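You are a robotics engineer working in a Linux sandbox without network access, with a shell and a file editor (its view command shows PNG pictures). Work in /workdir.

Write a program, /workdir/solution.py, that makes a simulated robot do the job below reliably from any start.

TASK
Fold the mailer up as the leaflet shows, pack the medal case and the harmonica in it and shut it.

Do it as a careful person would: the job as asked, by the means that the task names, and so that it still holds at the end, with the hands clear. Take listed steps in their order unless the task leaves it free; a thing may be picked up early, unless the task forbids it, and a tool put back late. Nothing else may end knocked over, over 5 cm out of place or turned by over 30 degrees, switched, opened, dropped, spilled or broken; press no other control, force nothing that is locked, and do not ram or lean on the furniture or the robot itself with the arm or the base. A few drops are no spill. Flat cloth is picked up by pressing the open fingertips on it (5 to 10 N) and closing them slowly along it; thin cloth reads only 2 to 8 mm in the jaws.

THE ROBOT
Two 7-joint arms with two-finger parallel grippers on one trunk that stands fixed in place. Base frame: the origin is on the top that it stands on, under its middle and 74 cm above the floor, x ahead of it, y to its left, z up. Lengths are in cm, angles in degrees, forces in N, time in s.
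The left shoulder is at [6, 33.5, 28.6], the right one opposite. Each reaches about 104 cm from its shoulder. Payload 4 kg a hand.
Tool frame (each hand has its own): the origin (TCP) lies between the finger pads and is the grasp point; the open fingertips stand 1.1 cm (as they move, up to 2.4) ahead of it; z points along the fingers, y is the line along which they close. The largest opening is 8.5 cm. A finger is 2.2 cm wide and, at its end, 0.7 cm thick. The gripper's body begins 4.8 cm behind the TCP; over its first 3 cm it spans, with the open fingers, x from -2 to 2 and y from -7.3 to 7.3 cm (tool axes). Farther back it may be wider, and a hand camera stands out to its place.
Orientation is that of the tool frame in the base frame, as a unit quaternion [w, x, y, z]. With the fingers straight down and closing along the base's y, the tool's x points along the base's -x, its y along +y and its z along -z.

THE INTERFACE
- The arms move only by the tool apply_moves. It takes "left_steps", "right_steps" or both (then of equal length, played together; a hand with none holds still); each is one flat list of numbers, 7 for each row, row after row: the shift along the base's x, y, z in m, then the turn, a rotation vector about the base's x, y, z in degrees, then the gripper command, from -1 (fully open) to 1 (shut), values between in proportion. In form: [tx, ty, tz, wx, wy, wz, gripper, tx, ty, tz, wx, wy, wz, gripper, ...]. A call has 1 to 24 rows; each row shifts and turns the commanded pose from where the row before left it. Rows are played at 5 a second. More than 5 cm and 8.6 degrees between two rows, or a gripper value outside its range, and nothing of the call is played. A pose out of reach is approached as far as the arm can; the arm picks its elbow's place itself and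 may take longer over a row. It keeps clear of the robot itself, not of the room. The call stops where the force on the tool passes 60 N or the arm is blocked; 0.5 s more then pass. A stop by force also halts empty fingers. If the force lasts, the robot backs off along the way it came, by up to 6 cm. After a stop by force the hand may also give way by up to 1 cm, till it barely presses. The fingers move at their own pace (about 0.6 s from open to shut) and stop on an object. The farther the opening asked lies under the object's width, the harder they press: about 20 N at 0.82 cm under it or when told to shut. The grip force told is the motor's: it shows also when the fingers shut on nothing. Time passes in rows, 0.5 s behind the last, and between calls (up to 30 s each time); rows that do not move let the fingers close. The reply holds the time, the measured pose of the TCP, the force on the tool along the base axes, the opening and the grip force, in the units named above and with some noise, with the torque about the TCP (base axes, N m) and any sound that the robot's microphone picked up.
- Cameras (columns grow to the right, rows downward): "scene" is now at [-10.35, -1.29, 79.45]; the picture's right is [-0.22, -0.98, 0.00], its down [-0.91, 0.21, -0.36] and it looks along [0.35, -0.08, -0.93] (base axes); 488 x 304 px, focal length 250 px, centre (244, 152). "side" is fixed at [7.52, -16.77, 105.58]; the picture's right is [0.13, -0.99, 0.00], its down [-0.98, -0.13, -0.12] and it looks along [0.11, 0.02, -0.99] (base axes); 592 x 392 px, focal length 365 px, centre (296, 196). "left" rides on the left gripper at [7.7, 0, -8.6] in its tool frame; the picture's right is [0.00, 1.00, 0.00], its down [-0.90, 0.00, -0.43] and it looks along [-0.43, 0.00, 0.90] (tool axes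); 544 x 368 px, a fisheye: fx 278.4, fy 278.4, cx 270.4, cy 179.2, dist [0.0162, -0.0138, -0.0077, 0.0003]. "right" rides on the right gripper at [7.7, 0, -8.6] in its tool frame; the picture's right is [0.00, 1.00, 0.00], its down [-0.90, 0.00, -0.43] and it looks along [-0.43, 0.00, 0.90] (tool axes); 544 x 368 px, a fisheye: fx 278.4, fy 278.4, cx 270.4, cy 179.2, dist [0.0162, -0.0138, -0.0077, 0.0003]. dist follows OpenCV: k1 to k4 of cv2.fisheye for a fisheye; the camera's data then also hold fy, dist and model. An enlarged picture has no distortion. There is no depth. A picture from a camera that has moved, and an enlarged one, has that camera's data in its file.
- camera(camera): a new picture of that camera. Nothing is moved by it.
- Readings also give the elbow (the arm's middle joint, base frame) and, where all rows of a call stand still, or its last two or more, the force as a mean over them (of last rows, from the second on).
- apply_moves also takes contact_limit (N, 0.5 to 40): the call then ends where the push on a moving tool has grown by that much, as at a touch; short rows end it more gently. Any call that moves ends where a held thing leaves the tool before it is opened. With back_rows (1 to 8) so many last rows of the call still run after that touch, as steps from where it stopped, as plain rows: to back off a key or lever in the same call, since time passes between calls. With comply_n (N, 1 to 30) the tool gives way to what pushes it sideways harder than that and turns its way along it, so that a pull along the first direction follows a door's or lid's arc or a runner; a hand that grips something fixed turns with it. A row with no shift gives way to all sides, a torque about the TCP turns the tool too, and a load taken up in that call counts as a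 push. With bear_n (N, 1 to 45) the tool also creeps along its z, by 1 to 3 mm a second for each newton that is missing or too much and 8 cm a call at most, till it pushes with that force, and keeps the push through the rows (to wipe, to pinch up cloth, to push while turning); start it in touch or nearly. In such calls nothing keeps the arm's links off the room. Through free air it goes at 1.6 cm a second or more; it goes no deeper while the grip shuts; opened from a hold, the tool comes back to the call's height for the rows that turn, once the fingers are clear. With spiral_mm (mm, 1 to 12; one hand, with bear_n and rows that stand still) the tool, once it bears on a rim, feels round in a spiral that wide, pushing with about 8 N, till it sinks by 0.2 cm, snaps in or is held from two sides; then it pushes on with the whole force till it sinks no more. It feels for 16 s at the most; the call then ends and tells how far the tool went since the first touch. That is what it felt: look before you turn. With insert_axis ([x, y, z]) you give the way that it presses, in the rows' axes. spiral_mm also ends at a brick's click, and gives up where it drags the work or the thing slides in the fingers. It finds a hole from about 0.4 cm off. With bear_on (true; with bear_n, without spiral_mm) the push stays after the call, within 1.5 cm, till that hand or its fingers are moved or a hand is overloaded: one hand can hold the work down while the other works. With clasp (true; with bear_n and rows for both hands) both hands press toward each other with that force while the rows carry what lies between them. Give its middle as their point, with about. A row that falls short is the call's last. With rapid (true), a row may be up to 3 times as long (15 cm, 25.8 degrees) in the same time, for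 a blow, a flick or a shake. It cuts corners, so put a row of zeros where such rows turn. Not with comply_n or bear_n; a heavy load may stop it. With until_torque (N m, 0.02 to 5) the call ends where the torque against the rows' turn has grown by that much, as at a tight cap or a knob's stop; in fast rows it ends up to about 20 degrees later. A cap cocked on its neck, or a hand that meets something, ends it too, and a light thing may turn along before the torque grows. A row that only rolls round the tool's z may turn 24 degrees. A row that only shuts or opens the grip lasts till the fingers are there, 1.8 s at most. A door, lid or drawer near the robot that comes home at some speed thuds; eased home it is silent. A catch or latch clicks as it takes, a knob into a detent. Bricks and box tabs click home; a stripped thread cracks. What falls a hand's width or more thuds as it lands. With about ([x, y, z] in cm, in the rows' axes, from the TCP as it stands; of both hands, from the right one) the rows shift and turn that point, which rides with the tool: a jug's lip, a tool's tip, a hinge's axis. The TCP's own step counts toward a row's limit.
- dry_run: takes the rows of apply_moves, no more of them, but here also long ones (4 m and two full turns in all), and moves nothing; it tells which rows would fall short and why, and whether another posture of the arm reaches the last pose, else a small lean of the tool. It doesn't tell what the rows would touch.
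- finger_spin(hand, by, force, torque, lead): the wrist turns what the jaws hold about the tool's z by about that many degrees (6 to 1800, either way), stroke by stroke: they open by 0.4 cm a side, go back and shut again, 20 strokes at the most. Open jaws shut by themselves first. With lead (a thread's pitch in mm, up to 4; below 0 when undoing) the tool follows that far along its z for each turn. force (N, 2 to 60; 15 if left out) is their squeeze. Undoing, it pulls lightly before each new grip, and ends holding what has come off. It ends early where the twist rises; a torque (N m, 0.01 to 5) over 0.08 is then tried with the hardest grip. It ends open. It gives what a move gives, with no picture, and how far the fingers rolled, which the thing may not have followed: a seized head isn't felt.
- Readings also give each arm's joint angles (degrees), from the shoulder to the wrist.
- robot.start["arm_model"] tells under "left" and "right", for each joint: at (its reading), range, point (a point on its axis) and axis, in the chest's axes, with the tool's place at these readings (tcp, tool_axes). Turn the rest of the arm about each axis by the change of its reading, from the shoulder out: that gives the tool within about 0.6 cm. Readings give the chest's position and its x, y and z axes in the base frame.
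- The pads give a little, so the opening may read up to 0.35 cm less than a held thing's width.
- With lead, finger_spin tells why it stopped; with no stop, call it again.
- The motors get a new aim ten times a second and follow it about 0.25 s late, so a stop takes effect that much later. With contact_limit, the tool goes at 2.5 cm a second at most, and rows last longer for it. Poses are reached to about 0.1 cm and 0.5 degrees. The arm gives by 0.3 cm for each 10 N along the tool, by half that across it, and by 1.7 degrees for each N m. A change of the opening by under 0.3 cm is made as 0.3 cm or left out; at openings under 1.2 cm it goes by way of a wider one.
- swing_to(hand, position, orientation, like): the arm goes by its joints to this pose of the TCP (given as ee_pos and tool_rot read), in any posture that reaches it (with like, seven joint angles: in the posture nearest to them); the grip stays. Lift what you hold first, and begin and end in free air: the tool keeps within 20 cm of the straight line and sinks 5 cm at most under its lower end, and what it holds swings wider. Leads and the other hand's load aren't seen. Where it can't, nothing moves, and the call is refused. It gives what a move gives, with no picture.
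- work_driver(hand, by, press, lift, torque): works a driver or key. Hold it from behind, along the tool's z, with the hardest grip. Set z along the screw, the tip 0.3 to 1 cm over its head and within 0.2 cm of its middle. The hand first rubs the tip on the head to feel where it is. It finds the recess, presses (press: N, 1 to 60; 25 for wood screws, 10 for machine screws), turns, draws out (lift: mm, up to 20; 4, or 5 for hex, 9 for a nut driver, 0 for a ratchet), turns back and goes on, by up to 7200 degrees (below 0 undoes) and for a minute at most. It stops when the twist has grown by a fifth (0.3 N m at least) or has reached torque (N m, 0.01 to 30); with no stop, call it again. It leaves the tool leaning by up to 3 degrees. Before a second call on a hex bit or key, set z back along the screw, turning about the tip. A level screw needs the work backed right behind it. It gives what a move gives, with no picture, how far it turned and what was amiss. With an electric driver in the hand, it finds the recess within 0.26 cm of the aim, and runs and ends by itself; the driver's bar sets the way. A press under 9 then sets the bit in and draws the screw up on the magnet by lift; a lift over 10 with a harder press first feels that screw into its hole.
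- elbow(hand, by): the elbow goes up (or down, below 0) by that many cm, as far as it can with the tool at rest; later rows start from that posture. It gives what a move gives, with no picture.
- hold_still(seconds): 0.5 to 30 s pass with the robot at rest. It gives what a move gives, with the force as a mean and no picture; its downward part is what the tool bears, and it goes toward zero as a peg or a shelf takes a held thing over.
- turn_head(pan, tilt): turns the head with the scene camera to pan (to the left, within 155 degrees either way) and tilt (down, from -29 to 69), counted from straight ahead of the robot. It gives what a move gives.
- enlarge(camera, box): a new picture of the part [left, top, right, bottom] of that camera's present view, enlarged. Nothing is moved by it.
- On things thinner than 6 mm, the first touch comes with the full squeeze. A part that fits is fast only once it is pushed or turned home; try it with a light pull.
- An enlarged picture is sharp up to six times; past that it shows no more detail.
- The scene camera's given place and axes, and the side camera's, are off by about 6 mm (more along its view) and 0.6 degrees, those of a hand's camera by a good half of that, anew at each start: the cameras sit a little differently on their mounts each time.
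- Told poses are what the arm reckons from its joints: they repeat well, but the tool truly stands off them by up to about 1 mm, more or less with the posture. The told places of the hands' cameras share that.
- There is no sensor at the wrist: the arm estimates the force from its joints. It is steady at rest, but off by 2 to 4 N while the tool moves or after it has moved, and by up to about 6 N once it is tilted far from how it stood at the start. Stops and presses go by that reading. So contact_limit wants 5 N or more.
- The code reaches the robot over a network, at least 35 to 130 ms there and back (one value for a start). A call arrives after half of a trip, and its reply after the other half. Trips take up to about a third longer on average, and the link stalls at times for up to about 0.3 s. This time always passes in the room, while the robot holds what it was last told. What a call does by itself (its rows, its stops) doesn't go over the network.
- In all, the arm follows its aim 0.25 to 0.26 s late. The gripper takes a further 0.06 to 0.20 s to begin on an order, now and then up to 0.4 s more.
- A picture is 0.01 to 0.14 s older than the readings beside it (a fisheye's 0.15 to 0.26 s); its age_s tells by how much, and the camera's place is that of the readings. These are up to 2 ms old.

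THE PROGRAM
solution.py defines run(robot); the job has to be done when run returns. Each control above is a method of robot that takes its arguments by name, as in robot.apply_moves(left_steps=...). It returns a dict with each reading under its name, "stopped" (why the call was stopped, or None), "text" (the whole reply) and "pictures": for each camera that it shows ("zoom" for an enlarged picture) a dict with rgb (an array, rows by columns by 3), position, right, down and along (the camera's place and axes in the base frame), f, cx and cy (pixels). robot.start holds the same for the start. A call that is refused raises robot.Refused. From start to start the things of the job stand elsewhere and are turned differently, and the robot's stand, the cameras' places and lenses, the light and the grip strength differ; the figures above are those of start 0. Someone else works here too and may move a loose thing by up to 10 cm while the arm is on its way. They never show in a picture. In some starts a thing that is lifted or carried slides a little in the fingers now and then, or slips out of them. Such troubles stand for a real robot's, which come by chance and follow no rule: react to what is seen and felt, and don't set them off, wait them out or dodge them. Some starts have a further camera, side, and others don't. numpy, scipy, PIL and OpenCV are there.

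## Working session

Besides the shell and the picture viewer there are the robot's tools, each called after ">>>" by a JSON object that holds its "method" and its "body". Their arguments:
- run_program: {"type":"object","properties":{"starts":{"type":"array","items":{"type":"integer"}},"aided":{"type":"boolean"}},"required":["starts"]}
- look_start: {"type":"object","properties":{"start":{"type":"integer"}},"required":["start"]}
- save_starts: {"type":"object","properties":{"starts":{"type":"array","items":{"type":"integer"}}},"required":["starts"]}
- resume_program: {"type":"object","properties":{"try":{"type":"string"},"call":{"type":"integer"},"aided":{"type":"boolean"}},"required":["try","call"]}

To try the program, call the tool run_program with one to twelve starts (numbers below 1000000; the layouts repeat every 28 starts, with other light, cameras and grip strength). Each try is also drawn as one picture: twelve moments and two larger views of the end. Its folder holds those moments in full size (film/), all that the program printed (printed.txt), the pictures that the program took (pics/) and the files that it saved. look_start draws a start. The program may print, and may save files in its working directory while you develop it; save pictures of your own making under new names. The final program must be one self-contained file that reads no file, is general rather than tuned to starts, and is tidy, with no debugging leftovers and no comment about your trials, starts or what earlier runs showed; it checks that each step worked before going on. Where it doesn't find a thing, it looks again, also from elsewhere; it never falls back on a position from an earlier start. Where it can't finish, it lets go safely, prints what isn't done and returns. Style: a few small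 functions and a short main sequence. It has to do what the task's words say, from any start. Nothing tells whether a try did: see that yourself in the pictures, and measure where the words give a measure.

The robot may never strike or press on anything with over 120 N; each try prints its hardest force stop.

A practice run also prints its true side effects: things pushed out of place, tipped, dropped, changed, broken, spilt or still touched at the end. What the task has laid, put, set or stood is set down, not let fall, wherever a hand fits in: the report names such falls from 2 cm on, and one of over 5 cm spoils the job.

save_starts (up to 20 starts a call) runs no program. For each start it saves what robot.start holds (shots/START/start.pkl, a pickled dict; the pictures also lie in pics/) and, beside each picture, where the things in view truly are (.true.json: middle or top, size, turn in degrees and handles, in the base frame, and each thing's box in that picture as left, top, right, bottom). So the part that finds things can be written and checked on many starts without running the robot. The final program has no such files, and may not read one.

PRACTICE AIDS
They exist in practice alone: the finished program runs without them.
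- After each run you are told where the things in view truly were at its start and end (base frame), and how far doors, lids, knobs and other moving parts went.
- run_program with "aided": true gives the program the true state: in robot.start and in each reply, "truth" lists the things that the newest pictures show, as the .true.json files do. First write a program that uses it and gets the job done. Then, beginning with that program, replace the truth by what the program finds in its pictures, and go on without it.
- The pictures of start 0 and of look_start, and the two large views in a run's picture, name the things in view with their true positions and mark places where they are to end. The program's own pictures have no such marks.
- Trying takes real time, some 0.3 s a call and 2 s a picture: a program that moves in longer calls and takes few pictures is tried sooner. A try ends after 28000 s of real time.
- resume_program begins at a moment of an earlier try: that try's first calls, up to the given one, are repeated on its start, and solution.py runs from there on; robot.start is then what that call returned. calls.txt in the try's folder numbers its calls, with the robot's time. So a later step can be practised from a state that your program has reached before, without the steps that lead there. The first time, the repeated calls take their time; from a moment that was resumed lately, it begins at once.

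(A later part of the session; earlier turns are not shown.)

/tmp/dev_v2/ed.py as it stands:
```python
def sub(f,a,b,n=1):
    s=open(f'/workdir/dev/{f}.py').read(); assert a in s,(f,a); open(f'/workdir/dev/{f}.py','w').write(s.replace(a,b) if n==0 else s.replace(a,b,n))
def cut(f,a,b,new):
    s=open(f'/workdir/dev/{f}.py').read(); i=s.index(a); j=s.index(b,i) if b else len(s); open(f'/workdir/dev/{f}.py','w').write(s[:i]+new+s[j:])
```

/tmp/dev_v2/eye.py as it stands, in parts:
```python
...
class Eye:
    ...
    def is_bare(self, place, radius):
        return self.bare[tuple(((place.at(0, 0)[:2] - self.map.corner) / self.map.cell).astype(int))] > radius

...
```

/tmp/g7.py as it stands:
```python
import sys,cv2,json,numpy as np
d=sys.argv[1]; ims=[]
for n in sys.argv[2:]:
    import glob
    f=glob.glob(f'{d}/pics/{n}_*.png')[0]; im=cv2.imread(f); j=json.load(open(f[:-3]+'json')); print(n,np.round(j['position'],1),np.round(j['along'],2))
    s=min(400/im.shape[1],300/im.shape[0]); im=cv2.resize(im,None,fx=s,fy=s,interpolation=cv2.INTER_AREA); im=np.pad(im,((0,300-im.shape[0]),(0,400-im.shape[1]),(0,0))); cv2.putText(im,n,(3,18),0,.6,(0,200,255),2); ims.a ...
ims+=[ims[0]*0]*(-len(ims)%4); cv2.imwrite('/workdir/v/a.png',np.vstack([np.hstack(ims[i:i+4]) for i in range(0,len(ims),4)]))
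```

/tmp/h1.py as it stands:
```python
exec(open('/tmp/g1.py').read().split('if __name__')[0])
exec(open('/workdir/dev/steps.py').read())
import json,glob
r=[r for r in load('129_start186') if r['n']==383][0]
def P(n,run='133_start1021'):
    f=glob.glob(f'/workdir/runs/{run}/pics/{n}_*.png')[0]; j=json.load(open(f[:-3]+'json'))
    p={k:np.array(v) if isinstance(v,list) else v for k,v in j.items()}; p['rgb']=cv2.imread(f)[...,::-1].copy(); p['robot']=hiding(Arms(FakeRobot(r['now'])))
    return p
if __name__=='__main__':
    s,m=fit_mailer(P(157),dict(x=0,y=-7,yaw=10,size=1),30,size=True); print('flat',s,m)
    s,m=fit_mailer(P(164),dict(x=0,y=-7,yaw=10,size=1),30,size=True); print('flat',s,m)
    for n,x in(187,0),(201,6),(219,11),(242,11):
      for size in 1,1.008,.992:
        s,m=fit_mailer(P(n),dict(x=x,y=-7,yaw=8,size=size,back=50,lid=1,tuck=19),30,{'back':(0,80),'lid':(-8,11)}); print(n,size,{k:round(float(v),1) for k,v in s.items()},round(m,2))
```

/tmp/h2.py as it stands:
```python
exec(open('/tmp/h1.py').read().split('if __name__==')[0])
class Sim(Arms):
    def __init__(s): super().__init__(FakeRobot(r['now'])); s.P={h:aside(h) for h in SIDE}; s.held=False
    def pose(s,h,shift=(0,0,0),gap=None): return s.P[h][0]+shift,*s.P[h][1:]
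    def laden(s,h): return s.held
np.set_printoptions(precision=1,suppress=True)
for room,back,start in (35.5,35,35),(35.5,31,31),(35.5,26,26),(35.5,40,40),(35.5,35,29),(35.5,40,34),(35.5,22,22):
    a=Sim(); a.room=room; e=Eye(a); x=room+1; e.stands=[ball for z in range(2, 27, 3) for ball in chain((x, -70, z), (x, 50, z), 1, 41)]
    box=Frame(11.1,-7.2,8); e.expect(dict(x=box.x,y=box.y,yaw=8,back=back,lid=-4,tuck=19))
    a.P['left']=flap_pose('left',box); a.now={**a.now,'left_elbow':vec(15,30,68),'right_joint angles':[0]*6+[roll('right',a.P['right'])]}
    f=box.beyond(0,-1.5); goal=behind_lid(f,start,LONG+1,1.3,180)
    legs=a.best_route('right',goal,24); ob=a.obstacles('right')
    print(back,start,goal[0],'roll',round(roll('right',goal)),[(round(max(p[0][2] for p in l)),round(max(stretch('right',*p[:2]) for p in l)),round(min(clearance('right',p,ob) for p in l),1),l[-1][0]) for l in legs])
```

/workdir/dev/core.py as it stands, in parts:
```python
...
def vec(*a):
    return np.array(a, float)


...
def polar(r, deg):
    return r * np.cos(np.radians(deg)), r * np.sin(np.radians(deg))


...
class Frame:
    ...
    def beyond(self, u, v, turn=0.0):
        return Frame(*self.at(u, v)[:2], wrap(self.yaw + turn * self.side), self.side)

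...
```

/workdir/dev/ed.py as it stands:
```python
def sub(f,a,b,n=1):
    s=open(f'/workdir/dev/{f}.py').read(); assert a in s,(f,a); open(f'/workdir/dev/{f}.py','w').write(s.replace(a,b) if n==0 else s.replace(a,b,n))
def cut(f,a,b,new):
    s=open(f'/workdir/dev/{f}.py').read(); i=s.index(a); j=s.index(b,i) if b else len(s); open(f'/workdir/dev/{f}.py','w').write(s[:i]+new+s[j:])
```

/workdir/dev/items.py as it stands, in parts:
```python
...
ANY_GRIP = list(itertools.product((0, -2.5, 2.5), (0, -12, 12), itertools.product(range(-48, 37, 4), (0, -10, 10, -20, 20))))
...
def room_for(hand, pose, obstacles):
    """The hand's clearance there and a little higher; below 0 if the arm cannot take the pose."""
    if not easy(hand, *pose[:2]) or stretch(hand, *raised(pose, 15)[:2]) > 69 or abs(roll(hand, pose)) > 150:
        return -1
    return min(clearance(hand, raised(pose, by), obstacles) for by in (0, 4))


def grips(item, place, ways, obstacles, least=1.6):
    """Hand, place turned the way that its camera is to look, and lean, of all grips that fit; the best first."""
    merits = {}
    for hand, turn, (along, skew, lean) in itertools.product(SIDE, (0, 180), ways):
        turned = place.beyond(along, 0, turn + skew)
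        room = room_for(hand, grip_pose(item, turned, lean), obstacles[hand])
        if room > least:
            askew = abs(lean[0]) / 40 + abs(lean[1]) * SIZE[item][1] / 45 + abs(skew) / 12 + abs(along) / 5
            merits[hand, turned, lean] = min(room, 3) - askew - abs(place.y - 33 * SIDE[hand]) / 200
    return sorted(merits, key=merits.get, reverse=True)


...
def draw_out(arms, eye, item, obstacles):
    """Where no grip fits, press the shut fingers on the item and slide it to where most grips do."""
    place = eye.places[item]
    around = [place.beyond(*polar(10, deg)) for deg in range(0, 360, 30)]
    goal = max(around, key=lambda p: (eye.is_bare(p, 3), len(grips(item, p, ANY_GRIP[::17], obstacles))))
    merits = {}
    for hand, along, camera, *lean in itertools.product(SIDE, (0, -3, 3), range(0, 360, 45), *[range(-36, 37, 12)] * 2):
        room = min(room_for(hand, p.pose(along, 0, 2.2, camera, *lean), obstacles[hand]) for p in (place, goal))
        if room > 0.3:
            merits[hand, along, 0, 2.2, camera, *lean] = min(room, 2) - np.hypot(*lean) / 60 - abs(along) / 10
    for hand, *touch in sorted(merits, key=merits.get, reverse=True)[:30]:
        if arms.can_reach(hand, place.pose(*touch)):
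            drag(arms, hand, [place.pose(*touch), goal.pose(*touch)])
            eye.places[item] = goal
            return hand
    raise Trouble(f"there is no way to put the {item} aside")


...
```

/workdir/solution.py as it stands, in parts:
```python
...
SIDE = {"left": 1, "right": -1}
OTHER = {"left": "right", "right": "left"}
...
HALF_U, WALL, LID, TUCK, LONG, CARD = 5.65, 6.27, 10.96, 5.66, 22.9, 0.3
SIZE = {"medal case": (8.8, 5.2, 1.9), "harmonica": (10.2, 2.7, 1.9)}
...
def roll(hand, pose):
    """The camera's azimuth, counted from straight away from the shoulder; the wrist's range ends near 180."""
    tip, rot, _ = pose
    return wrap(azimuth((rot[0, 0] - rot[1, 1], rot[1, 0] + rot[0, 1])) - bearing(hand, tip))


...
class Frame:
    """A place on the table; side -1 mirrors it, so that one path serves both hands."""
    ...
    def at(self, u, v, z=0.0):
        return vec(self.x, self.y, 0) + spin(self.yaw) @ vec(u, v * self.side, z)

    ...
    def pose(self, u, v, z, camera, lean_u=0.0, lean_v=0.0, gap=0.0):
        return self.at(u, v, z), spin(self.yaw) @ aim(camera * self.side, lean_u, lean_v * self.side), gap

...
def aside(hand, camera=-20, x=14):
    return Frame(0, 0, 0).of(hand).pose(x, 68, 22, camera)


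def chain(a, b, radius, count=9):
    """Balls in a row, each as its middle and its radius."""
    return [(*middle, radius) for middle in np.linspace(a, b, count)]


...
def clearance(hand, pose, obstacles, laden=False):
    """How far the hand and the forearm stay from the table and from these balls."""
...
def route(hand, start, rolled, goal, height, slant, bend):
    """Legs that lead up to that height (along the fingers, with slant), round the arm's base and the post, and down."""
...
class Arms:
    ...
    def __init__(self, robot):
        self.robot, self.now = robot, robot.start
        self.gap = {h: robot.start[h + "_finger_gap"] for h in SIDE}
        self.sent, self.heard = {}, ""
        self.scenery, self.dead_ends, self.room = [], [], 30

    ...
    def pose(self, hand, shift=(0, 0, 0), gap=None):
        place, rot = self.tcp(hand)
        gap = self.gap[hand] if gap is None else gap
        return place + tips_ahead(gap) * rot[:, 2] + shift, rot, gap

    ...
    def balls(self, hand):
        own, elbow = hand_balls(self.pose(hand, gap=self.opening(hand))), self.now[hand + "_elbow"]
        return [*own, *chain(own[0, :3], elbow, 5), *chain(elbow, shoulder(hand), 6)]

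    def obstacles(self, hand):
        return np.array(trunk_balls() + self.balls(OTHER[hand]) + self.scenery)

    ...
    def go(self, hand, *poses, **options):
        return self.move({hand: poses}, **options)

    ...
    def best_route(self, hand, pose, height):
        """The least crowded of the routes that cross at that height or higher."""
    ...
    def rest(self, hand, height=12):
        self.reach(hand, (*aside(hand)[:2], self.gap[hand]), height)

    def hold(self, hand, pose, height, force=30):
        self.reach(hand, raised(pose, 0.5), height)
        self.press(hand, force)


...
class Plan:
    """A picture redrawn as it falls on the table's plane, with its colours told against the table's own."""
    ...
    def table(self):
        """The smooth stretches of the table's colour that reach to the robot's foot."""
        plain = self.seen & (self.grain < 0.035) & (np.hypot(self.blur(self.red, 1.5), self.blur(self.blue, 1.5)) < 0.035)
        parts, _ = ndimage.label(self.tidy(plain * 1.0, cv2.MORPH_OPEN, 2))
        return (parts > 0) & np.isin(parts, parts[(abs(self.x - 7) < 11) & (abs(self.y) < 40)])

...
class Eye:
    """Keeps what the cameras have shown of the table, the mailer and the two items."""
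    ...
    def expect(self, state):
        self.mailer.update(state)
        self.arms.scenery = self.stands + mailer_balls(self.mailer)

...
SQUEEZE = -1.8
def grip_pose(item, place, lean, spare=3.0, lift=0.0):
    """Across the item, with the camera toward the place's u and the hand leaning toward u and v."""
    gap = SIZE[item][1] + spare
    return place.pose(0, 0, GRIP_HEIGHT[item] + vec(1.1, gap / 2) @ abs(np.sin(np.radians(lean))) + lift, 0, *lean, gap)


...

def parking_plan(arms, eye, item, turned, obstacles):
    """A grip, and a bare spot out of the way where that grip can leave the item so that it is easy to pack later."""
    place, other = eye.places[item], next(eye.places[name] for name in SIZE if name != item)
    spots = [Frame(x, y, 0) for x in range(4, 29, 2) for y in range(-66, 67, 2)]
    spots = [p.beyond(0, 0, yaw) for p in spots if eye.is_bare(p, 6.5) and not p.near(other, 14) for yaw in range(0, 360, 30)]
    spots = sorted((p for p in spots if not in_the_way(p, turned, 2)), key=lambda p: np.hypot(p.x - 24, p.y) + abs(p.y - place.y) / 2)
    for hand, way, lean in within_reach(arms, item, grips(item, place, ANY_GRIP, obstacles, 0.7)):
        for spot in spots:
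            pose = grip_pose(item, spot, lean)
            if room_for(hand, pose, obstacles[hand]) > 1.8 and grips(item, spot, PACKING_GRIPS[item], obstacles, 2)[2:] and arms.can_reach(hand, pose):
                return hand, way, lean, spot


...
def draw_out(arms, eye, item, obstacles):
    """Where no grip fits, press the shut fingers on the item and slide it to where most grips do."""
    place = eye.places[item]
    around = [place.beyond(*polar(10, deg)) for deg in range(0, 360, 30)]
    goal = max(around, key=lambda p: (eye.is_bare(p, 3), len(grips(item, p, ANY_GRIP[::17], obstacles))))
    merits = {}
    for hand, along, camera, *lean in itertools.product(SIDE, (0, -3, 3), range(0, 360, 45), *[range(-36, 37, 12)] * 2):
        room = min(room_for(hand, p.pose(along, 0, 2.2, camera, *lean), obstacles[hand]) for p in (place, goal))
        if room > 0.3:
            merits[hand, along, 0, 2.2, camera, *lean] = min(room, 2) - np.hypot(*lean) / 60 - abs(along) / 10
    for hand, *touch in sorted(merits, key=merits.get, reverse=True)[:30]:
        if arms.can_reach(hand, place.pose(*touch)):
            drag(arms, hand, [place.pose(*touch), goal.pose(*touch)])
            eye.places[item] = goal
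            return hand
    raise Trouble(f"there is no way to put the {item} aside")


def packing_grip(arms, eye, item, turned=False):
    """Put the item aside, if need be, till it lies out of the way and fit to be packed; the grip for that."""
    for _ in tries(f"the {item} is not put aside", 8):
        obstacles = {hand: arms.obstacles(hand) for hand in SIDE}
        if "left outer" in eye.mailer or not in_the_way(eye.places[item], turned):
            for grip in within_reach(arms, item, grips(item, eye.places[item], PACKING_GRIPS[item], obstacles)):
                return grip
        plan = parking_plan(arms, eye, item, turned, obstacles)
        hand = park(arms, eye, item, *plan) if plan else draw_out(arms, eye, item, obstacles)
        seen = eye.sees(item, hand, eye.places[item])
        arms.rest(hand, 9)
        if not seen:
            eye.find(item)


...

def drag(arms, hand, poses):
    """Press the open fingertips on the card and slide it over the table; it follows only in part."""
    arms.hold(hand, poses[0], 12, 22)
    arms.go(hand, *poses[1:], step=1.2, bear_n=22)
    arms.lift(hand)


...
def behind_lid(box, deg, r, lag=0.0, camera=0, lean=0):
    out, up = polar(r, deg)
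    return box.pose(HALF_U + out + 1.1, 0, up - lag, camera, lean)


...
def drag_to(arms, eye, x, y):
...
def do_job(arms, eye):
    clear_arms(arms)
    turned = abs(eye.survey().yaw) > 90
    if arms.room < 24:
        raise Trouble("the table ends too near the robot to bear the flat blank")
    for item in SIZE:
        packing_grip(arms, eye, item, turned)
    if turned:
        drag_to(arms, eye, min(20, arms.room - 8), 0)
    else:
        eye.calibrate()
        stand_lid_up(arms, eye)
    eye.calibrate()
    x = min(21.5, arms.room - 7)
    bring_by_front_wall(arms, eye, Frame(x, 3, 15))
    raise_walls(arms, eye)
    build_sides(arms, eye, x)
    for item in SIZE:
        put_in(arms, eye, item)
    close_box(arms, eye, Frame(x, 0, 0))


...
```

```bash
cd /workdir; python3 - <<'E'
exec(open('/workdir/dev/ed.py').read())
sub('items','merits[hand, along, 0, 2.2, camera, *lean]','merits[(hand, along, 0, 2.2, camera, *lean)]')
E
dev/final; python3 - <<'E'
s=open('/workdir/solution.py').read()
s=s.replace('''    if turned:
        drag_to(''','''    print({k:(round(p.x,1),round(p.y,1)) for k,p in eye.places.items()}, eye.stands[0], arms.room)
    arms.scenery=[]
    for h in (39, 48):
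        legs = route("right", arms.pose("right"), arms.now["right_joint angles"][6], behind_lid(Frame(11.1,-8.7,8), 35, LONG + 1, 1.3, 180), h, False, (24,38))
        ok = arms.go("right", *legs[0], step=4.8, turn=8.5)
        print(h, ok, arms.now["text"][:330])
        arms.rest("right")
    return
    if turned:
        drag_to(''')
s=s.replace('''            drag(arms, hand, [place.pose(*touch)''','''            print("draw", hand, touch, place.at(0,0), goal.at(0,0), len(merits))
            drag(arms, hand, [place.pose(*touch)''')
open('/workdir/solution.py','w').write(s)
E
```

```text
(no output)
```

>>> {"method": "run_program", "body": {"starts": [1025]}}

```text
start 1025: the program ran to its end; ended at 220 s after 119 calls; force stops 0; side effects: none; picture: runs/134_start1025/film.png
truly, at the start (base frame, cm): mailer middle [22.7, 4.8, 0.2], turned 115.0 degrees; medal case middle [7.5, -23.4, 1.0], turned 16.0 degrees; mailer inside top [22.3, 4.6, 0.3], turned 115.0 degrees; harmonica middle [24.6, 41.1, 1.0], turned -83.0 degrees; mailer left front ear middle [35.4, -2.0, 0.2], turned to -0.0 degrees (shut 90.0, open 0.0); mailer left outer wall middle [28.0, -6.6, 0.2], turned to -0.0 degrees (shut 90.0, open 0.0); mailer front wall middle [30.7, 8.5, 0.2], turned to 0.0 degrees (shut 90.0, open 0.0); mailer left wall top middle [29.4, -9.7, 0.2], turned to 0.0 degrees (shut 90.0, open 0.0); mailer left inner wall middle [30.9, -12.8, 0.2], turned to 0.0 degrees (shut 90.0, open 0.0); mailer left back ear middle [19.7, -9.3, 0.2], turned to 0.0 degrees (shut 90.0, open 0.0); mailer back wall middle [14.7, 1.0, 0.2], turned to -0.0 degrees (shut 90.0, open 0.0); mailer right front ear middle [25.7, 18.8, 0.2], turned to -0.0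 degrees (shut 90.0, open 0.0); mailer right outer wall middle [17.4, 16.1, 0.2], turned to -0.0 degrees (shut 90.0, open 0.0); mailer left lid wing middle [11.3, -12.2, 0.2], turned to 0.0 degrees (shut 90.0, open 0.0); mailer right wall top middle [16.0, 19.3, 0.2], turned to 0.0 degrees (shut 90.0, open 0.0)
truly, at the end (base frame, cm): mailer middle [22.7, 4.8, 0.2], turned 115.0 degrees; medal case middle [19.6, -47.4, 1.0], turned -9.0 degrees; mailer inside top [22.3, 4.6, 0.3], turned 115.0 degrees; harmonica middle [13.6, -48.0, 2.4], turned -40.0 degrees; fan vane middle [-1.5, -66.3, 3.0], turned 90.0 degrees; fan vane middle [-1.5, -78.7, 3.0], turned -90.0 degrees; fan vane middle [-8.5, -66.3, 3.0], turned 90.0 degrees; vane holder middle [-8.5, -72.5, 1.3], turned 90.0 degrees; fan vane middle [-8.5, -78.7, 3.0], turned -90.0 degrees; fan vane middle [-15.5, -66.3, 3.0], turned 90.0 degrees; pyramid base middle [-6.0, -100.0, 1.1], turned 90.0 degrees
truly, parts that move: mailer left front ear turns from 90 (shut) to 0 (open) degrees: -0 at the start, -0 to -0 on the way, -0 at the end; mailer left outer wall turns from 90 (shut) to 0 (open) degrees: -0 at the start, -0 to -0 on the way, -0 at the end; mailer front wall turns from 90 (shut) to 0 (open) degrees: 0 at the start, 0 to 0 on the way, 0 at the end; mailer left wall top turns from 90 (shut) to 0 (open) degrees: 0 at the start, 0 to 0 on the way, 0 at the end; mailer left inner wall turns from 90 (shut) to 0 (open) degrees: 0 at the start, 0 to 0 on the way, 0 at the end; mailer left back ear turns from 90 (shut) to 0 (open) degrees: 0 at the start, 0 to 0 on the way, 0 at the end; mailer back wall turns from 90 (shut) to 0 (open) degrees: -0 at the start, -0 to -0 on the way, -0 at the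 end; mailer right front ear turns from 90 (shut) to 0 (open) degrees: -0 at the start, -0 to -0 on the way, -0 at the end
{'medal case': (23.8, -37.7), 'harmonica': (14.1, -46.1)} (np.float64(-14.0), np.float64(-70.0), np.float64(2.0), 1) 37.5
39 True t: 206.8
left_ee_pos: [14.0, 67.95, 24.33]
left_tool_rot: [0.0, 0.985, -0.174, -0.002]
left_wrist_force: [0.9, 0.5, 0.3]
left_ft_torque: [-0.15, 0.12, -0.04]
left_finger_gap: 0.0
left_gripper_force: 18.4
left_joint angles: [-85.1, 11.4, -9.6, 106.4, 2.4, 62.4, 94.6]
left_elbow: [6.2, 41.21, 69.9]
right_ee_pos: [25.26, -38.3, 41.
48 False t: 215.9
left_ee_pos: [14.0, 67.95, 24.33]
left_tool_rot: [0.001, 0.985, -0.174, -0.002]
left_wrist_force: [0.4, 0.4, 0.2]
left_ft_torque: [-0.11, 0.02, -0.04]
left_finger_gap: 0.0
left_gripper_force: 18.8
left_joint angles: [-85.1, 11.4, -9.6, 106.4, 2.4, 62.4, 94.6]
left_elbow: [6.2, 41.19, 69.82]
right_ee_pos: [15.52, -63.88,
```

```bash
cd /workdir; dev/final; cat runs/134_start1025/calls.txt | awk '{printf "%s | ", $0} END{print ""}'
```

```text
1 1.4 s apply_moves | 2 14.9 s swing_to | 3 21.3 s swing_to | 4 22.4 s turn_head | 5 22.5 s camera | 6 27.9 s apply_moves | 7 29.2 s apply_moves | 8 30.2 s hold_still | 9 30.3 s camera | 10 35.7 s apply_moves | 11 36.8 s hold_still | 12 36.9 s camera | 13 42.3 s apply_moves | 14 43.0 s apply_moves | 15 44.1 s hold_still | 16 44.2 s camera | 17 49.6 s apply_moves | 18 50.7 s hold_still | 19 50.7 s camera | 20 50.8 s camera | 21 67.8 s enlarge | 22 73.0 s dry_run | 23 73.2 s dry_run | 24 78.1 s apply_moves | 25 79.3 s elbow | 26 82.4 s apply_moves | 27 83.5 s hold_still | 28 83.5 s camera | 29 85.0 s apply_moves | 30 86.6 s apply_moves | 31 88.6 s apply_moves | 32 89.9 s apply_moves | 33 90.6 s apply_moves | 34 91.6 s hold_still | 35 92.7 s hold_still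 | 36 92.8 s camera | 37 97.6 s apply_moves | 38 98.4 s elbow | 39 102.0 s apply_moves | 40 105.2 s dry_run | 41 105.8 s dry_run | 42 106.4 s dry_run | 43 106.5 s dry_run | 44 109.4 s apply_moves | 45 110.3 s elbow | 46 113.5 s apply_moves | 47 114.5 s hold_still | 48 114.6 s camera | 49 116.1 s apply_moves | 50 117.7 s apply_moves | 51 119.7 s apply_moves | 52 120.8 s apply_moves | 53 123.7 s apply_moves | 54 124.5 s elbow | 55 126.7 s apply_moves | 56 127.8 s hold_still | 57 128.6 s apply_moves | 58 130.5 s apply_moves | 59 132.3 s apply_moves | 60 133.7 s apply_moves | 61 134.8 s hold_still | 62 134.9 s camera | 63 138.0 s apply_moves | 64 138.9 s elbow | 65 141.0 s apply_moves | 66 141.1 s dry_run | 67 143.7 s dry_run | 68 144.1 s dry_run | 69 144.5 s dry_run | 70 144.8 s dry_run | 71 145.2 s dry_run | 72 145.5 s dry_run | 73 145.9 s dry_run | 74 146.3 s dry_run | 75 146.6 s dry_run | 76 147.0 s dry_run | 77 147.4 s dry_run | 78 147.8 s dry_run | 79 148.1 s dry_run | 80 148.5 s dry_run | 81 148.9 s dry_run | 82 149.3 s dry_run | 83 149.7 s dry_run | 84 149.8 s dry_run | 85 152.8 s apply_moves | 86 154.4 s elbow | 87 157.6 s apply_moves | 88 158.8 s elbow | 89 161.9 s apply_moves | 90 163.0 s hold_still | 91 163.0 s camera | 92 164.8 s apply_moves | 93 166.4 s apply_moves | 94 167.9 s apply_moves | 95 169.3 s apply_moves | 96 172.3 s apply_moves | 97 173.2 s elbow | 98 178.3 s apply_moves | 99 180.2 s elbow | 100 184.6 s apply_moves | 101 185.6 s hold_still | 102 186.4 s apply_moves | 103 187.6 s apply_moves | 104 189.2 s apply_moves | 105 190.2 s apply_moves | 106 191.2 s hold_still | 107 191.3 s camera | 108 196.1 s apply_moves | 109 196.9 s elbow | 110 201.1 s apply_moves | 111 201.3 s dry_run | 112 206.8 s apply_moves | 113 210.2 s apply_moves | 114 211.0 s elbow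 | 115 213.2 s apply_moves | 116 215.9 s apply_moves | 117 218.4 s apply_moves | 118 219.2 s elbow | 119 220.2 s apply_moves | 
```

```bash
cd /workdir; ls runs/134_start1025/pics | grep png | tr '\n' ' '; python3 /tmp/g7.py runs/134_start1025 $(ls runs/134_start1025/pics | grep png | tail -8 | cut -c1-3)
```

```text
000_left.png 000_right.png 000_scene.png 000_side.png 007_scene.png 012_left.png 016_right.png 021_left.png 025_right.png 026_scene.png 027_zoom.png 038_right.png 047_right.png 062_right.png 079_right.png 111_right.png 130_right.png 026 [-10.2   0.   79.4] [ 0.36  0.   -0.93]
027 [-10.2   0.   79.4] [ 0.36  0.   -0.93]
038 [ 10.8 -23.6  17.5] [-0.24 -0.07 -0.97]
047 [ 11.5 -22.6  17.2] [-0.24 -0.06 -0.97]
062 [ 22.6 -20.1   8.4] [-0.85 -0.22 -0.48]
079 [ 38.1 -37.9   8.4] [-0.88  0.   -0.48]
111 [24.6 44.1 17.8] [ 0.   -0.03 -1.  ]
130 [ 11.8 -46.5  17.8] [ 0.02 -0.02 -1.  ]
```

View /workdir/v/a.png

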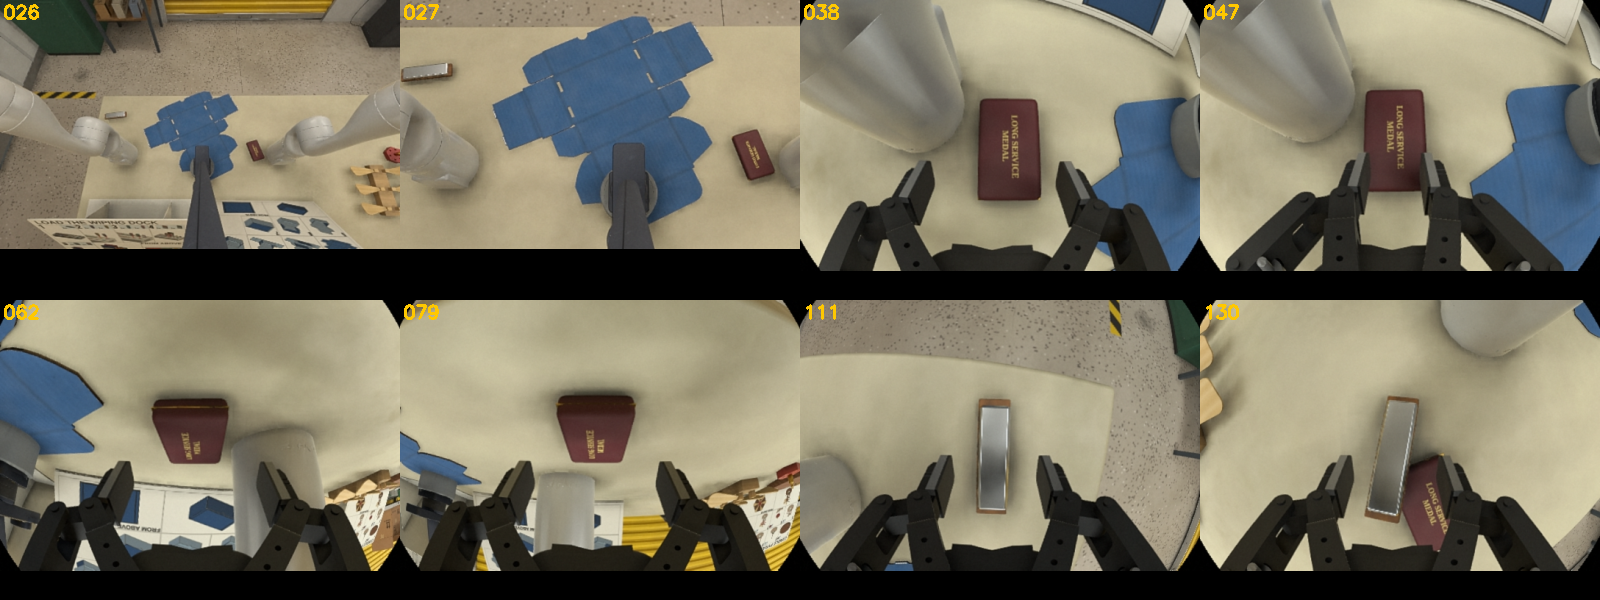

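View /workdir/runs/134_start1025/film.png

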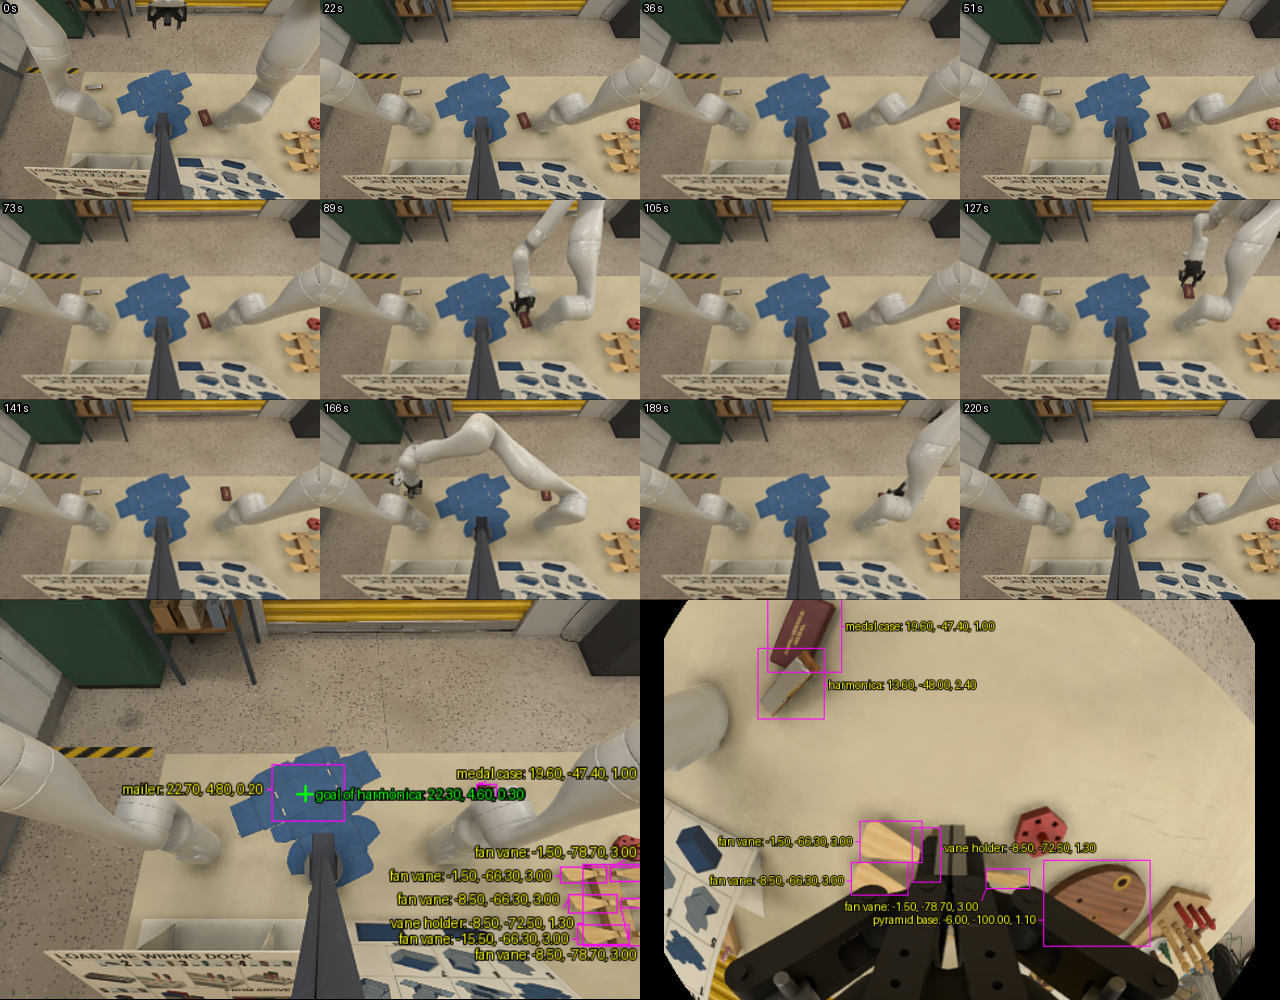

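```bash
cd /workdir; python3 - <<'E'
exec(open('/workdir/dev/ed.py').read())
sub('core','self.scenery, self.dead_ends, self.room = [], [], 30','self.scenery, self.other_item, self.dead_ends, self.room = [], [], [], 30')
sub('core','self.balls(OTHER[hand]) + self.scenery)','self.balls(OTHER[hand]) + self.scenery + self.other_item)')
sub('items','''def parking_plan(arms, eye, item, turned, obstacles):''','''def other_place(eye, item):
    return next(eye.places[name] for name in SIZE if name != item)


def parking_plan(arms, eye, item, turned, obstacles):''')
sub('items','next(eye.places[name] for name in SIZE if name != item)\n    spots','other_place(eye, item)\n    spots')
sub('items','''        obstacles = {hand: arms.obstacles(hand) for hand in SIDE}
''','''        arms.other_item = chain(*[other_place(eye, item).at(u, 0) for u in (-4, 4)], 2.2, 5)
        obstacles = {hand: arms.obstacles(hand) for hand in SIDE}
''')
E
dev/final; cat > /tmp/h5.py <<'E'
exec(open('/tmp/h2.py').read().split('for room,back')[0])
run='133_start1025'
w=P('024',run); plan=Plan(w,(-40,70),(-80,80),.5)
class S2(Sim):
    def can_reach(s,h,p): return True
    def reach(s,h,p,height):
        s.now={**s.now,h+'_joint angles':[0]*6+[-SIDE[h]*roll(h,s.P[h])]}
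        legs=s.best_route(h,p,height); ps=[q for l in legs for q in l]; ob=s.obstacles(h)
        print('  reach',h,p[0],'clear',round(min(clearance(h,q,ob,s.held) for q in ps),1),'z',round(max(q[0][2] for q in ps)),[l[-1][0] for l in legs]); s.P[h]=p; return True
    def go(s,h,*p,**k): s.P[h]=p[-1]; print('  go',p[-1][0],-p[-1][1][:,2],k); return True
    def insist(s,h,*p,**k): return s.go(h,*p)
a=S2(); e=Eye(a); e.map=plan; a.room=37.5; e.bare=ndimage.distance_transform_edt(plan.table()|plan.hidden)*.5
e.stands=[ball for z in range(2, 27, 3) for ball in chain((-14, -70, z), (-14, 50, z), 1, 41)]; e.expect(dict(x=22.7,y=4.8,yaw=-155,size=1))
e.places={'medal case':Frame(1.9,-30.3,19),'harmonica':Frame(24.6,41,-83)}
ob={h:a.obstacles(h) for h in SIDE}; t=time.time()
print(parking_plan(a,e,'medal case',True,ob),time.time()-t); print(draw_out(a,e,'medal case',ob),time.time()-t)
a.P={h:aside(h) for h in SIDE}; e.places={'medal case':Frame(23.8,-37.7,0),'harmonica':Frame(24.6,41,-83)}
for other in [],chain((19.8,-37.7,0),(27.8,-37.7,0),2.2,5):
    a.other_item=other; a.held=True; a.P['right']=grip_pose('harmonica',Frame(24.6,41,97),(-24,0),SQUEEZE,3); a.reach('right',grip_pose('harmonica',Frame(14,-46,-30),(-24,0),SQUEEZE,3),4)
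E
python3 /tmp/h5.py; python3 -m pyflakes solution.py 2>&1 | head
```

```text
None 2.706533670425415
python3.13: No module named pyflakes
Traceback (most recent call last):
  File "/tmp/h5.py", line 16, in <module>
    print(parking_plan(a,e,'medal case',True,ob),time.time()-t); print(draw_out(a,e,'medal case',ob),time.time()-t)
                                                                       ~~~~~~~~^^^^^^^^^^^^^^^^^^^^^
  File "<string>", line 114, in draw_out
Trouble: there is no way to put the medal case aside
```

```bash
cd /workdir; cat > /tmp/h6.py <<'E'
exec(open('/tmp/h5.py').read().split('print(parking_plan')[0])
item='medal case'; place=e.places[item]
around = [place.beyond(*polar(10, deg)) for deg in range(0, 360, 30)]
print([(round(p.x),round(p.y),bool(e.is_bare(p,3)),len(grips(item,p,ANY_GRIP[::17],ob))) for p in around])
R=[]
for hand, along,across, camera, *lean in itertools.product(SIDE, (0, -3, 3),(0,-1.8,1.8), range(0, 360, 45), *[range(-48, 49, 12)] * 2):
    p=place.pose(along,across,2.2,camera,*lean); R.append((round(float(room_for(hand,p,ob[hand])),1),hand,along,across,camera,*lean))
R.sort(reverse=True)
for h in SIDE: print([q for q in R if q[1]==h][:8])
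print([q for q in R if q[3]==0][:8])
E
python3 /tmp/h6.py
```

```text
[(11, -27, False, 24), (8, -23, False, 45), (4, -20, False, 45), (-1, -21, True, 31), (-6, -24, True, 12), (-8, -28, True, 1), (-8, -34, True, 0), (-5, -38, True, 0), (0, -40, True, 0), (5, -40, True, 0), (9, -37, True, 0), (12, -32, False, 10)]
[(1.8, 'left', 3, 1.8, 270, 24, 48), (1.7, 'left', 3, 1.8, 270, 36, 48), (1.7, 'left', 3, 1.8, 225, 24, 48), (1.7, 'left', 0, 1.8, 270, 36, 48), (1.6, 'left', 3, 1.8, 225, 36, 48), (1.6, 'left', 0, 1.8, 315, 24, 36), (1.6, 'left', 0, 1.8, 225, 36, 48), (1.6, 'left', 0, 1.8, 135, 24, 36)]
[(2.3, 'right', -3, 1.8, 90, 36, 36), (1.7, 'right', 3, 1.8, 225, 24, 48), (1.6, 'right', 3, 1.8, 225, 36, 48), (1.6, 'right', 0, 1.8, 225, 36, 48), (1.6, 'right', 0, 1.8, 135, 24, 36), (1.6, 'right', 0, 1.8, 90, 24, 36), (1.5, 'right', 3, 1.8, 180, 24, 48), (1.5, 'right', 3, 1.8, 90, 36, 36)]
[(0.8, 'right', -3, 0, 270, 36, 48), (0.8, 'right', -3, 0, 180, -24, -48), (0.8, 'left', -3, 0, 315, 36, 36), (0.8, 'left', -3, 0, 270, 36, 48), (0.8, 'left', -3, 0, 135, 36, 36), (0.6, 'right', -3, 0, 225, 36, 48), (0.6, 'right', -3, 0, 90, 36, 48), (0.6, 'left', -3, 0, 315, 24, 36)]
```

```bash
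cd /workdir; python3 - <<'E'
exec(open('/workdir/dev/ed.py').read())
cut('items','''    merits = {}
    for hand, along, camera, *lean''','''    for hand, *touch in sorted''','''    merits, acrosses, leans = {}, SIZE[item][1] * vec(0, -0.25, 0.25), range(-36, 37, 12)
    for hand, *touch in itertools.product(SIDE, (0, -3, 3), acrosses, [2.2], range(0, 360, 45), leans, leans):
        room = min(room_for(hand, p.pose(*touch), obstacles[hand]) for p in (place, goal))
        if room > 0.3:
            merits[(hand, *touch)] = min(room, 2) - np.hypot(*touch[4:]) / 60 - np.hypot(*touch[:2]) / 10
''')
E
dev/final; python3 /tmp/h5.py
```

```text
None 2.736288070678711
  reach left [  4.3 -28.1   2.7] clear 0.7 z 22 [array([24. , 38. , 12.1]), array([23.,  0., 12.]), array([  4.3, -28.1,   2.7])]
  go [  4.3 -28.1   2.7] [0.4 0.5 0.7] {'bear_n': 22, 'bear_on': True}
  go [  1.1 -18.6   2.2] [0.4 0.5 0.7] {'step': 1.2, 'bear_n': 22}
  go [  1.1 -18.6   3.7] [0.4 0.5 0.7] {}
left 12.666358709335327
  reach right [ 14. -46.   4.] clear -5.4 z 4 [array([23.,  0.,  4.]), array([ 24. , -38. ,   4.2]), array([ 14., -46.,   4.])]
  reach right [ 14. -46.   4.] clear -5.4 z 10 [array([23.,  0., 10.]), array([ 24. , -38. ,  10.2]), array([ 14., -46.,   4.])]
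```

```bash
cd /workdir; python3 - <<'E'
exec(open('/workdir/dev/ed.py').read())
sub('steps','def drag(arms, hand, poses):','def drag(arms, hand, poses, force=22):')
sub('steps','"""Press the open fingertips on the card and slide it over the table; it follows only in part."""','"""Press the fingertips on a thing and slide it over the table; it follows only in part."""')
sub('steps','arms.hold(hand, poses[0], 12, 22)','arms.hold(hand, poses[0], 12, force)')
sub('steps','step=1.2, bear_n=22)','step=1.2, bear_n=force)')
sub('items','goal.pose(*touch)])','goal.pose(*touch)], 10)')
E
dev/final; cp solution.py dev/final_v3.py; python3 /tmp/h5.py | head -5; diff dev/final_v2.py solution.py | grep '^[<>]' | cut -c1-170
```

```text
None 2.8312463760375977
  reach left [  4.3 -28.1   2.7] clear 0.7 z 22 [array([24. , 38. , 12.1]), array([23.,  0., 12.]), array([  4.3, -28.1,   2.7])]
  go [  4.3 -28.1   2.7] [0.4 0.5 0.7] {'bear_n': 10, 'bear_on': True}
  go [  1.1 -18.6   2.2] [0.4 0.5 0.7] {'step': 1.2, 'bear_n': 10}
  go [  1.1 -18.6   3.7] [0.4 0.5 0.7] {}
<         self.scenery, self.dead_ends, self.room = [], [], 30
>         self.scenery, self.other_item, self.dead_ends, self.room = [], [], [], 30
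<         return np.array(trunk_balls() + self.balls(OTHER[hand]) + self.scenery)
>         return np.array(trunk_balls() + self.balls(OTHER[hand]) + self.scenery + self.other_item)
<                 legs = route(hand, self.pose(hand), rolled, pose, height + higher, slant, bend)
>                 legs = route(hand, self.pose(hand), rolled, pose, min(height + higher, 39), slant, bend)
> def other_place(eye, item):
>     return next(eye.places[name] for name in SIZE if name != item)
> 
> 
<     place, other = eye.places[item], next(eye.places[name] for name in SIZE if name != item)
>     place, other = eye.places[item], other_place(eye, item)
<                 return (hand, way, lean), spot
>                 return hand, way, lean, spot
> 
> 
> def park(arms, eye, item, hand, way, lean, spot):
>     if pick_up(arms, eye, item, hand, way, lean):
>         if arms.reach(hand, grip_pose(item, spot, lean, SQUEEZE, 3), 4):
>             set_down(arms, hand, item, spot, lean)
>             arms.go(hand, grip_pose(item, spot, lean, lift=4), step=1)
>         eye.places[item] = arms.below(hand)
>     return hand
> 
> 
> def draw_out(arms, eye, item, obstacles):
>     """Where no grip fits, press the shut fingers on the item and slide it to where most grips do."""
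>     place = eye.places[item]
>     around = [place.beyond(*polar(10, deg)) for deg in range(0, 360, 30)]
>     goal = max(around, key=lambda p: (eye.is_bare(p, 3), len(grips(item, p, ANY_GRIP[::17], obstacles))))
>     merits, acrosses, leans = {}, SIZE[item][1] * vec(0, -0.25, 0.25), range(-36, 37, 12)
>     for hand, *touch in itertools.product(SIDE, (0, -3, 3), acrosses, [2.2], range(0, 360, 45), leans, leans):
>         room = min(room_for(hand, p.pose(*touch), obstacles[hand]) for p in (place, goal))
>         if room > 0.3:
>             merits[(hand, *touch)] = min(room, 2) - np.hypot(*touch[4:]) / 60 - np.hypot(*touch[:2]) / 10
>     for hand, *touch in sorted(merits, key=merits.get, reverse=True)[:30]:
>         if arms.can_reach(hand, place.pose(*touch)):
>             drag(arms, hand, [place.pose(*touch), goal.pose(*touch)], 10)
>             eye.places[item] = goal
>             return hand
>         arms.other_item = chain(*[other_place(eye, item).at(u, 0) for u in (-4, 4)], 2.2, 5)
<         (hand, way, lean), spot = parking_plan(arms, eye, item, turned, obstacles)
<         if pick_up(arms, eye, item, hand, way, lean):
<             if arms.reach(hand, grip_pose(item, spot, lean, SQUEEZE, 3), 4):
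<                 set_down(arms, hand, item, spot, lean)
<                 arms.go(hand, grip_pose(item, spot, lean, lift=4), step=1)
<             eye.places[item] = arms.below(hand)
>         plan = parking_plan(arms, eye, item, turned, obstacles)
>         hand = park(arms, eye, item, *plan) if plan else draw_out(arms, eye, item, obstacles)
< def drag(arms, hand, poses):
<     """Press the open fingertips on the card and slide it over the table; it follows only in part."""
<     arms.hold(hand, poses[0], 12, 22)
<     arms.go(hand, *poses[1:], step=1.2, bear_n=22)
> def drag(arms, hand, poses, force=22):
>     """Press the fingertips on a thing and slide it over the table; it follows only in part."""
>     arms.hold(hand, poses[0], 12, force)
>     arms.go(hand, *poses[1:], step=1.2, bear_n=force)
<     for _ in tries("the lid cannot be lifted", 4):
>     start = 0
>     for attempt in tries("the lid cannot be lifted", 4):
<         lift_lid(arms, box, eye.mailer.get("back", 0))
>         lift_lid(arms, box, start)
<         drag_to(arms, eye, min(arms.room - 33 + back / 3, 11), -7)
>         start = max(back - 7 - 4 * attempt, 0)
>         drag_to(arms, eye, min(arms.room - 32.5 + start / 4.5, 11), -7)
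```

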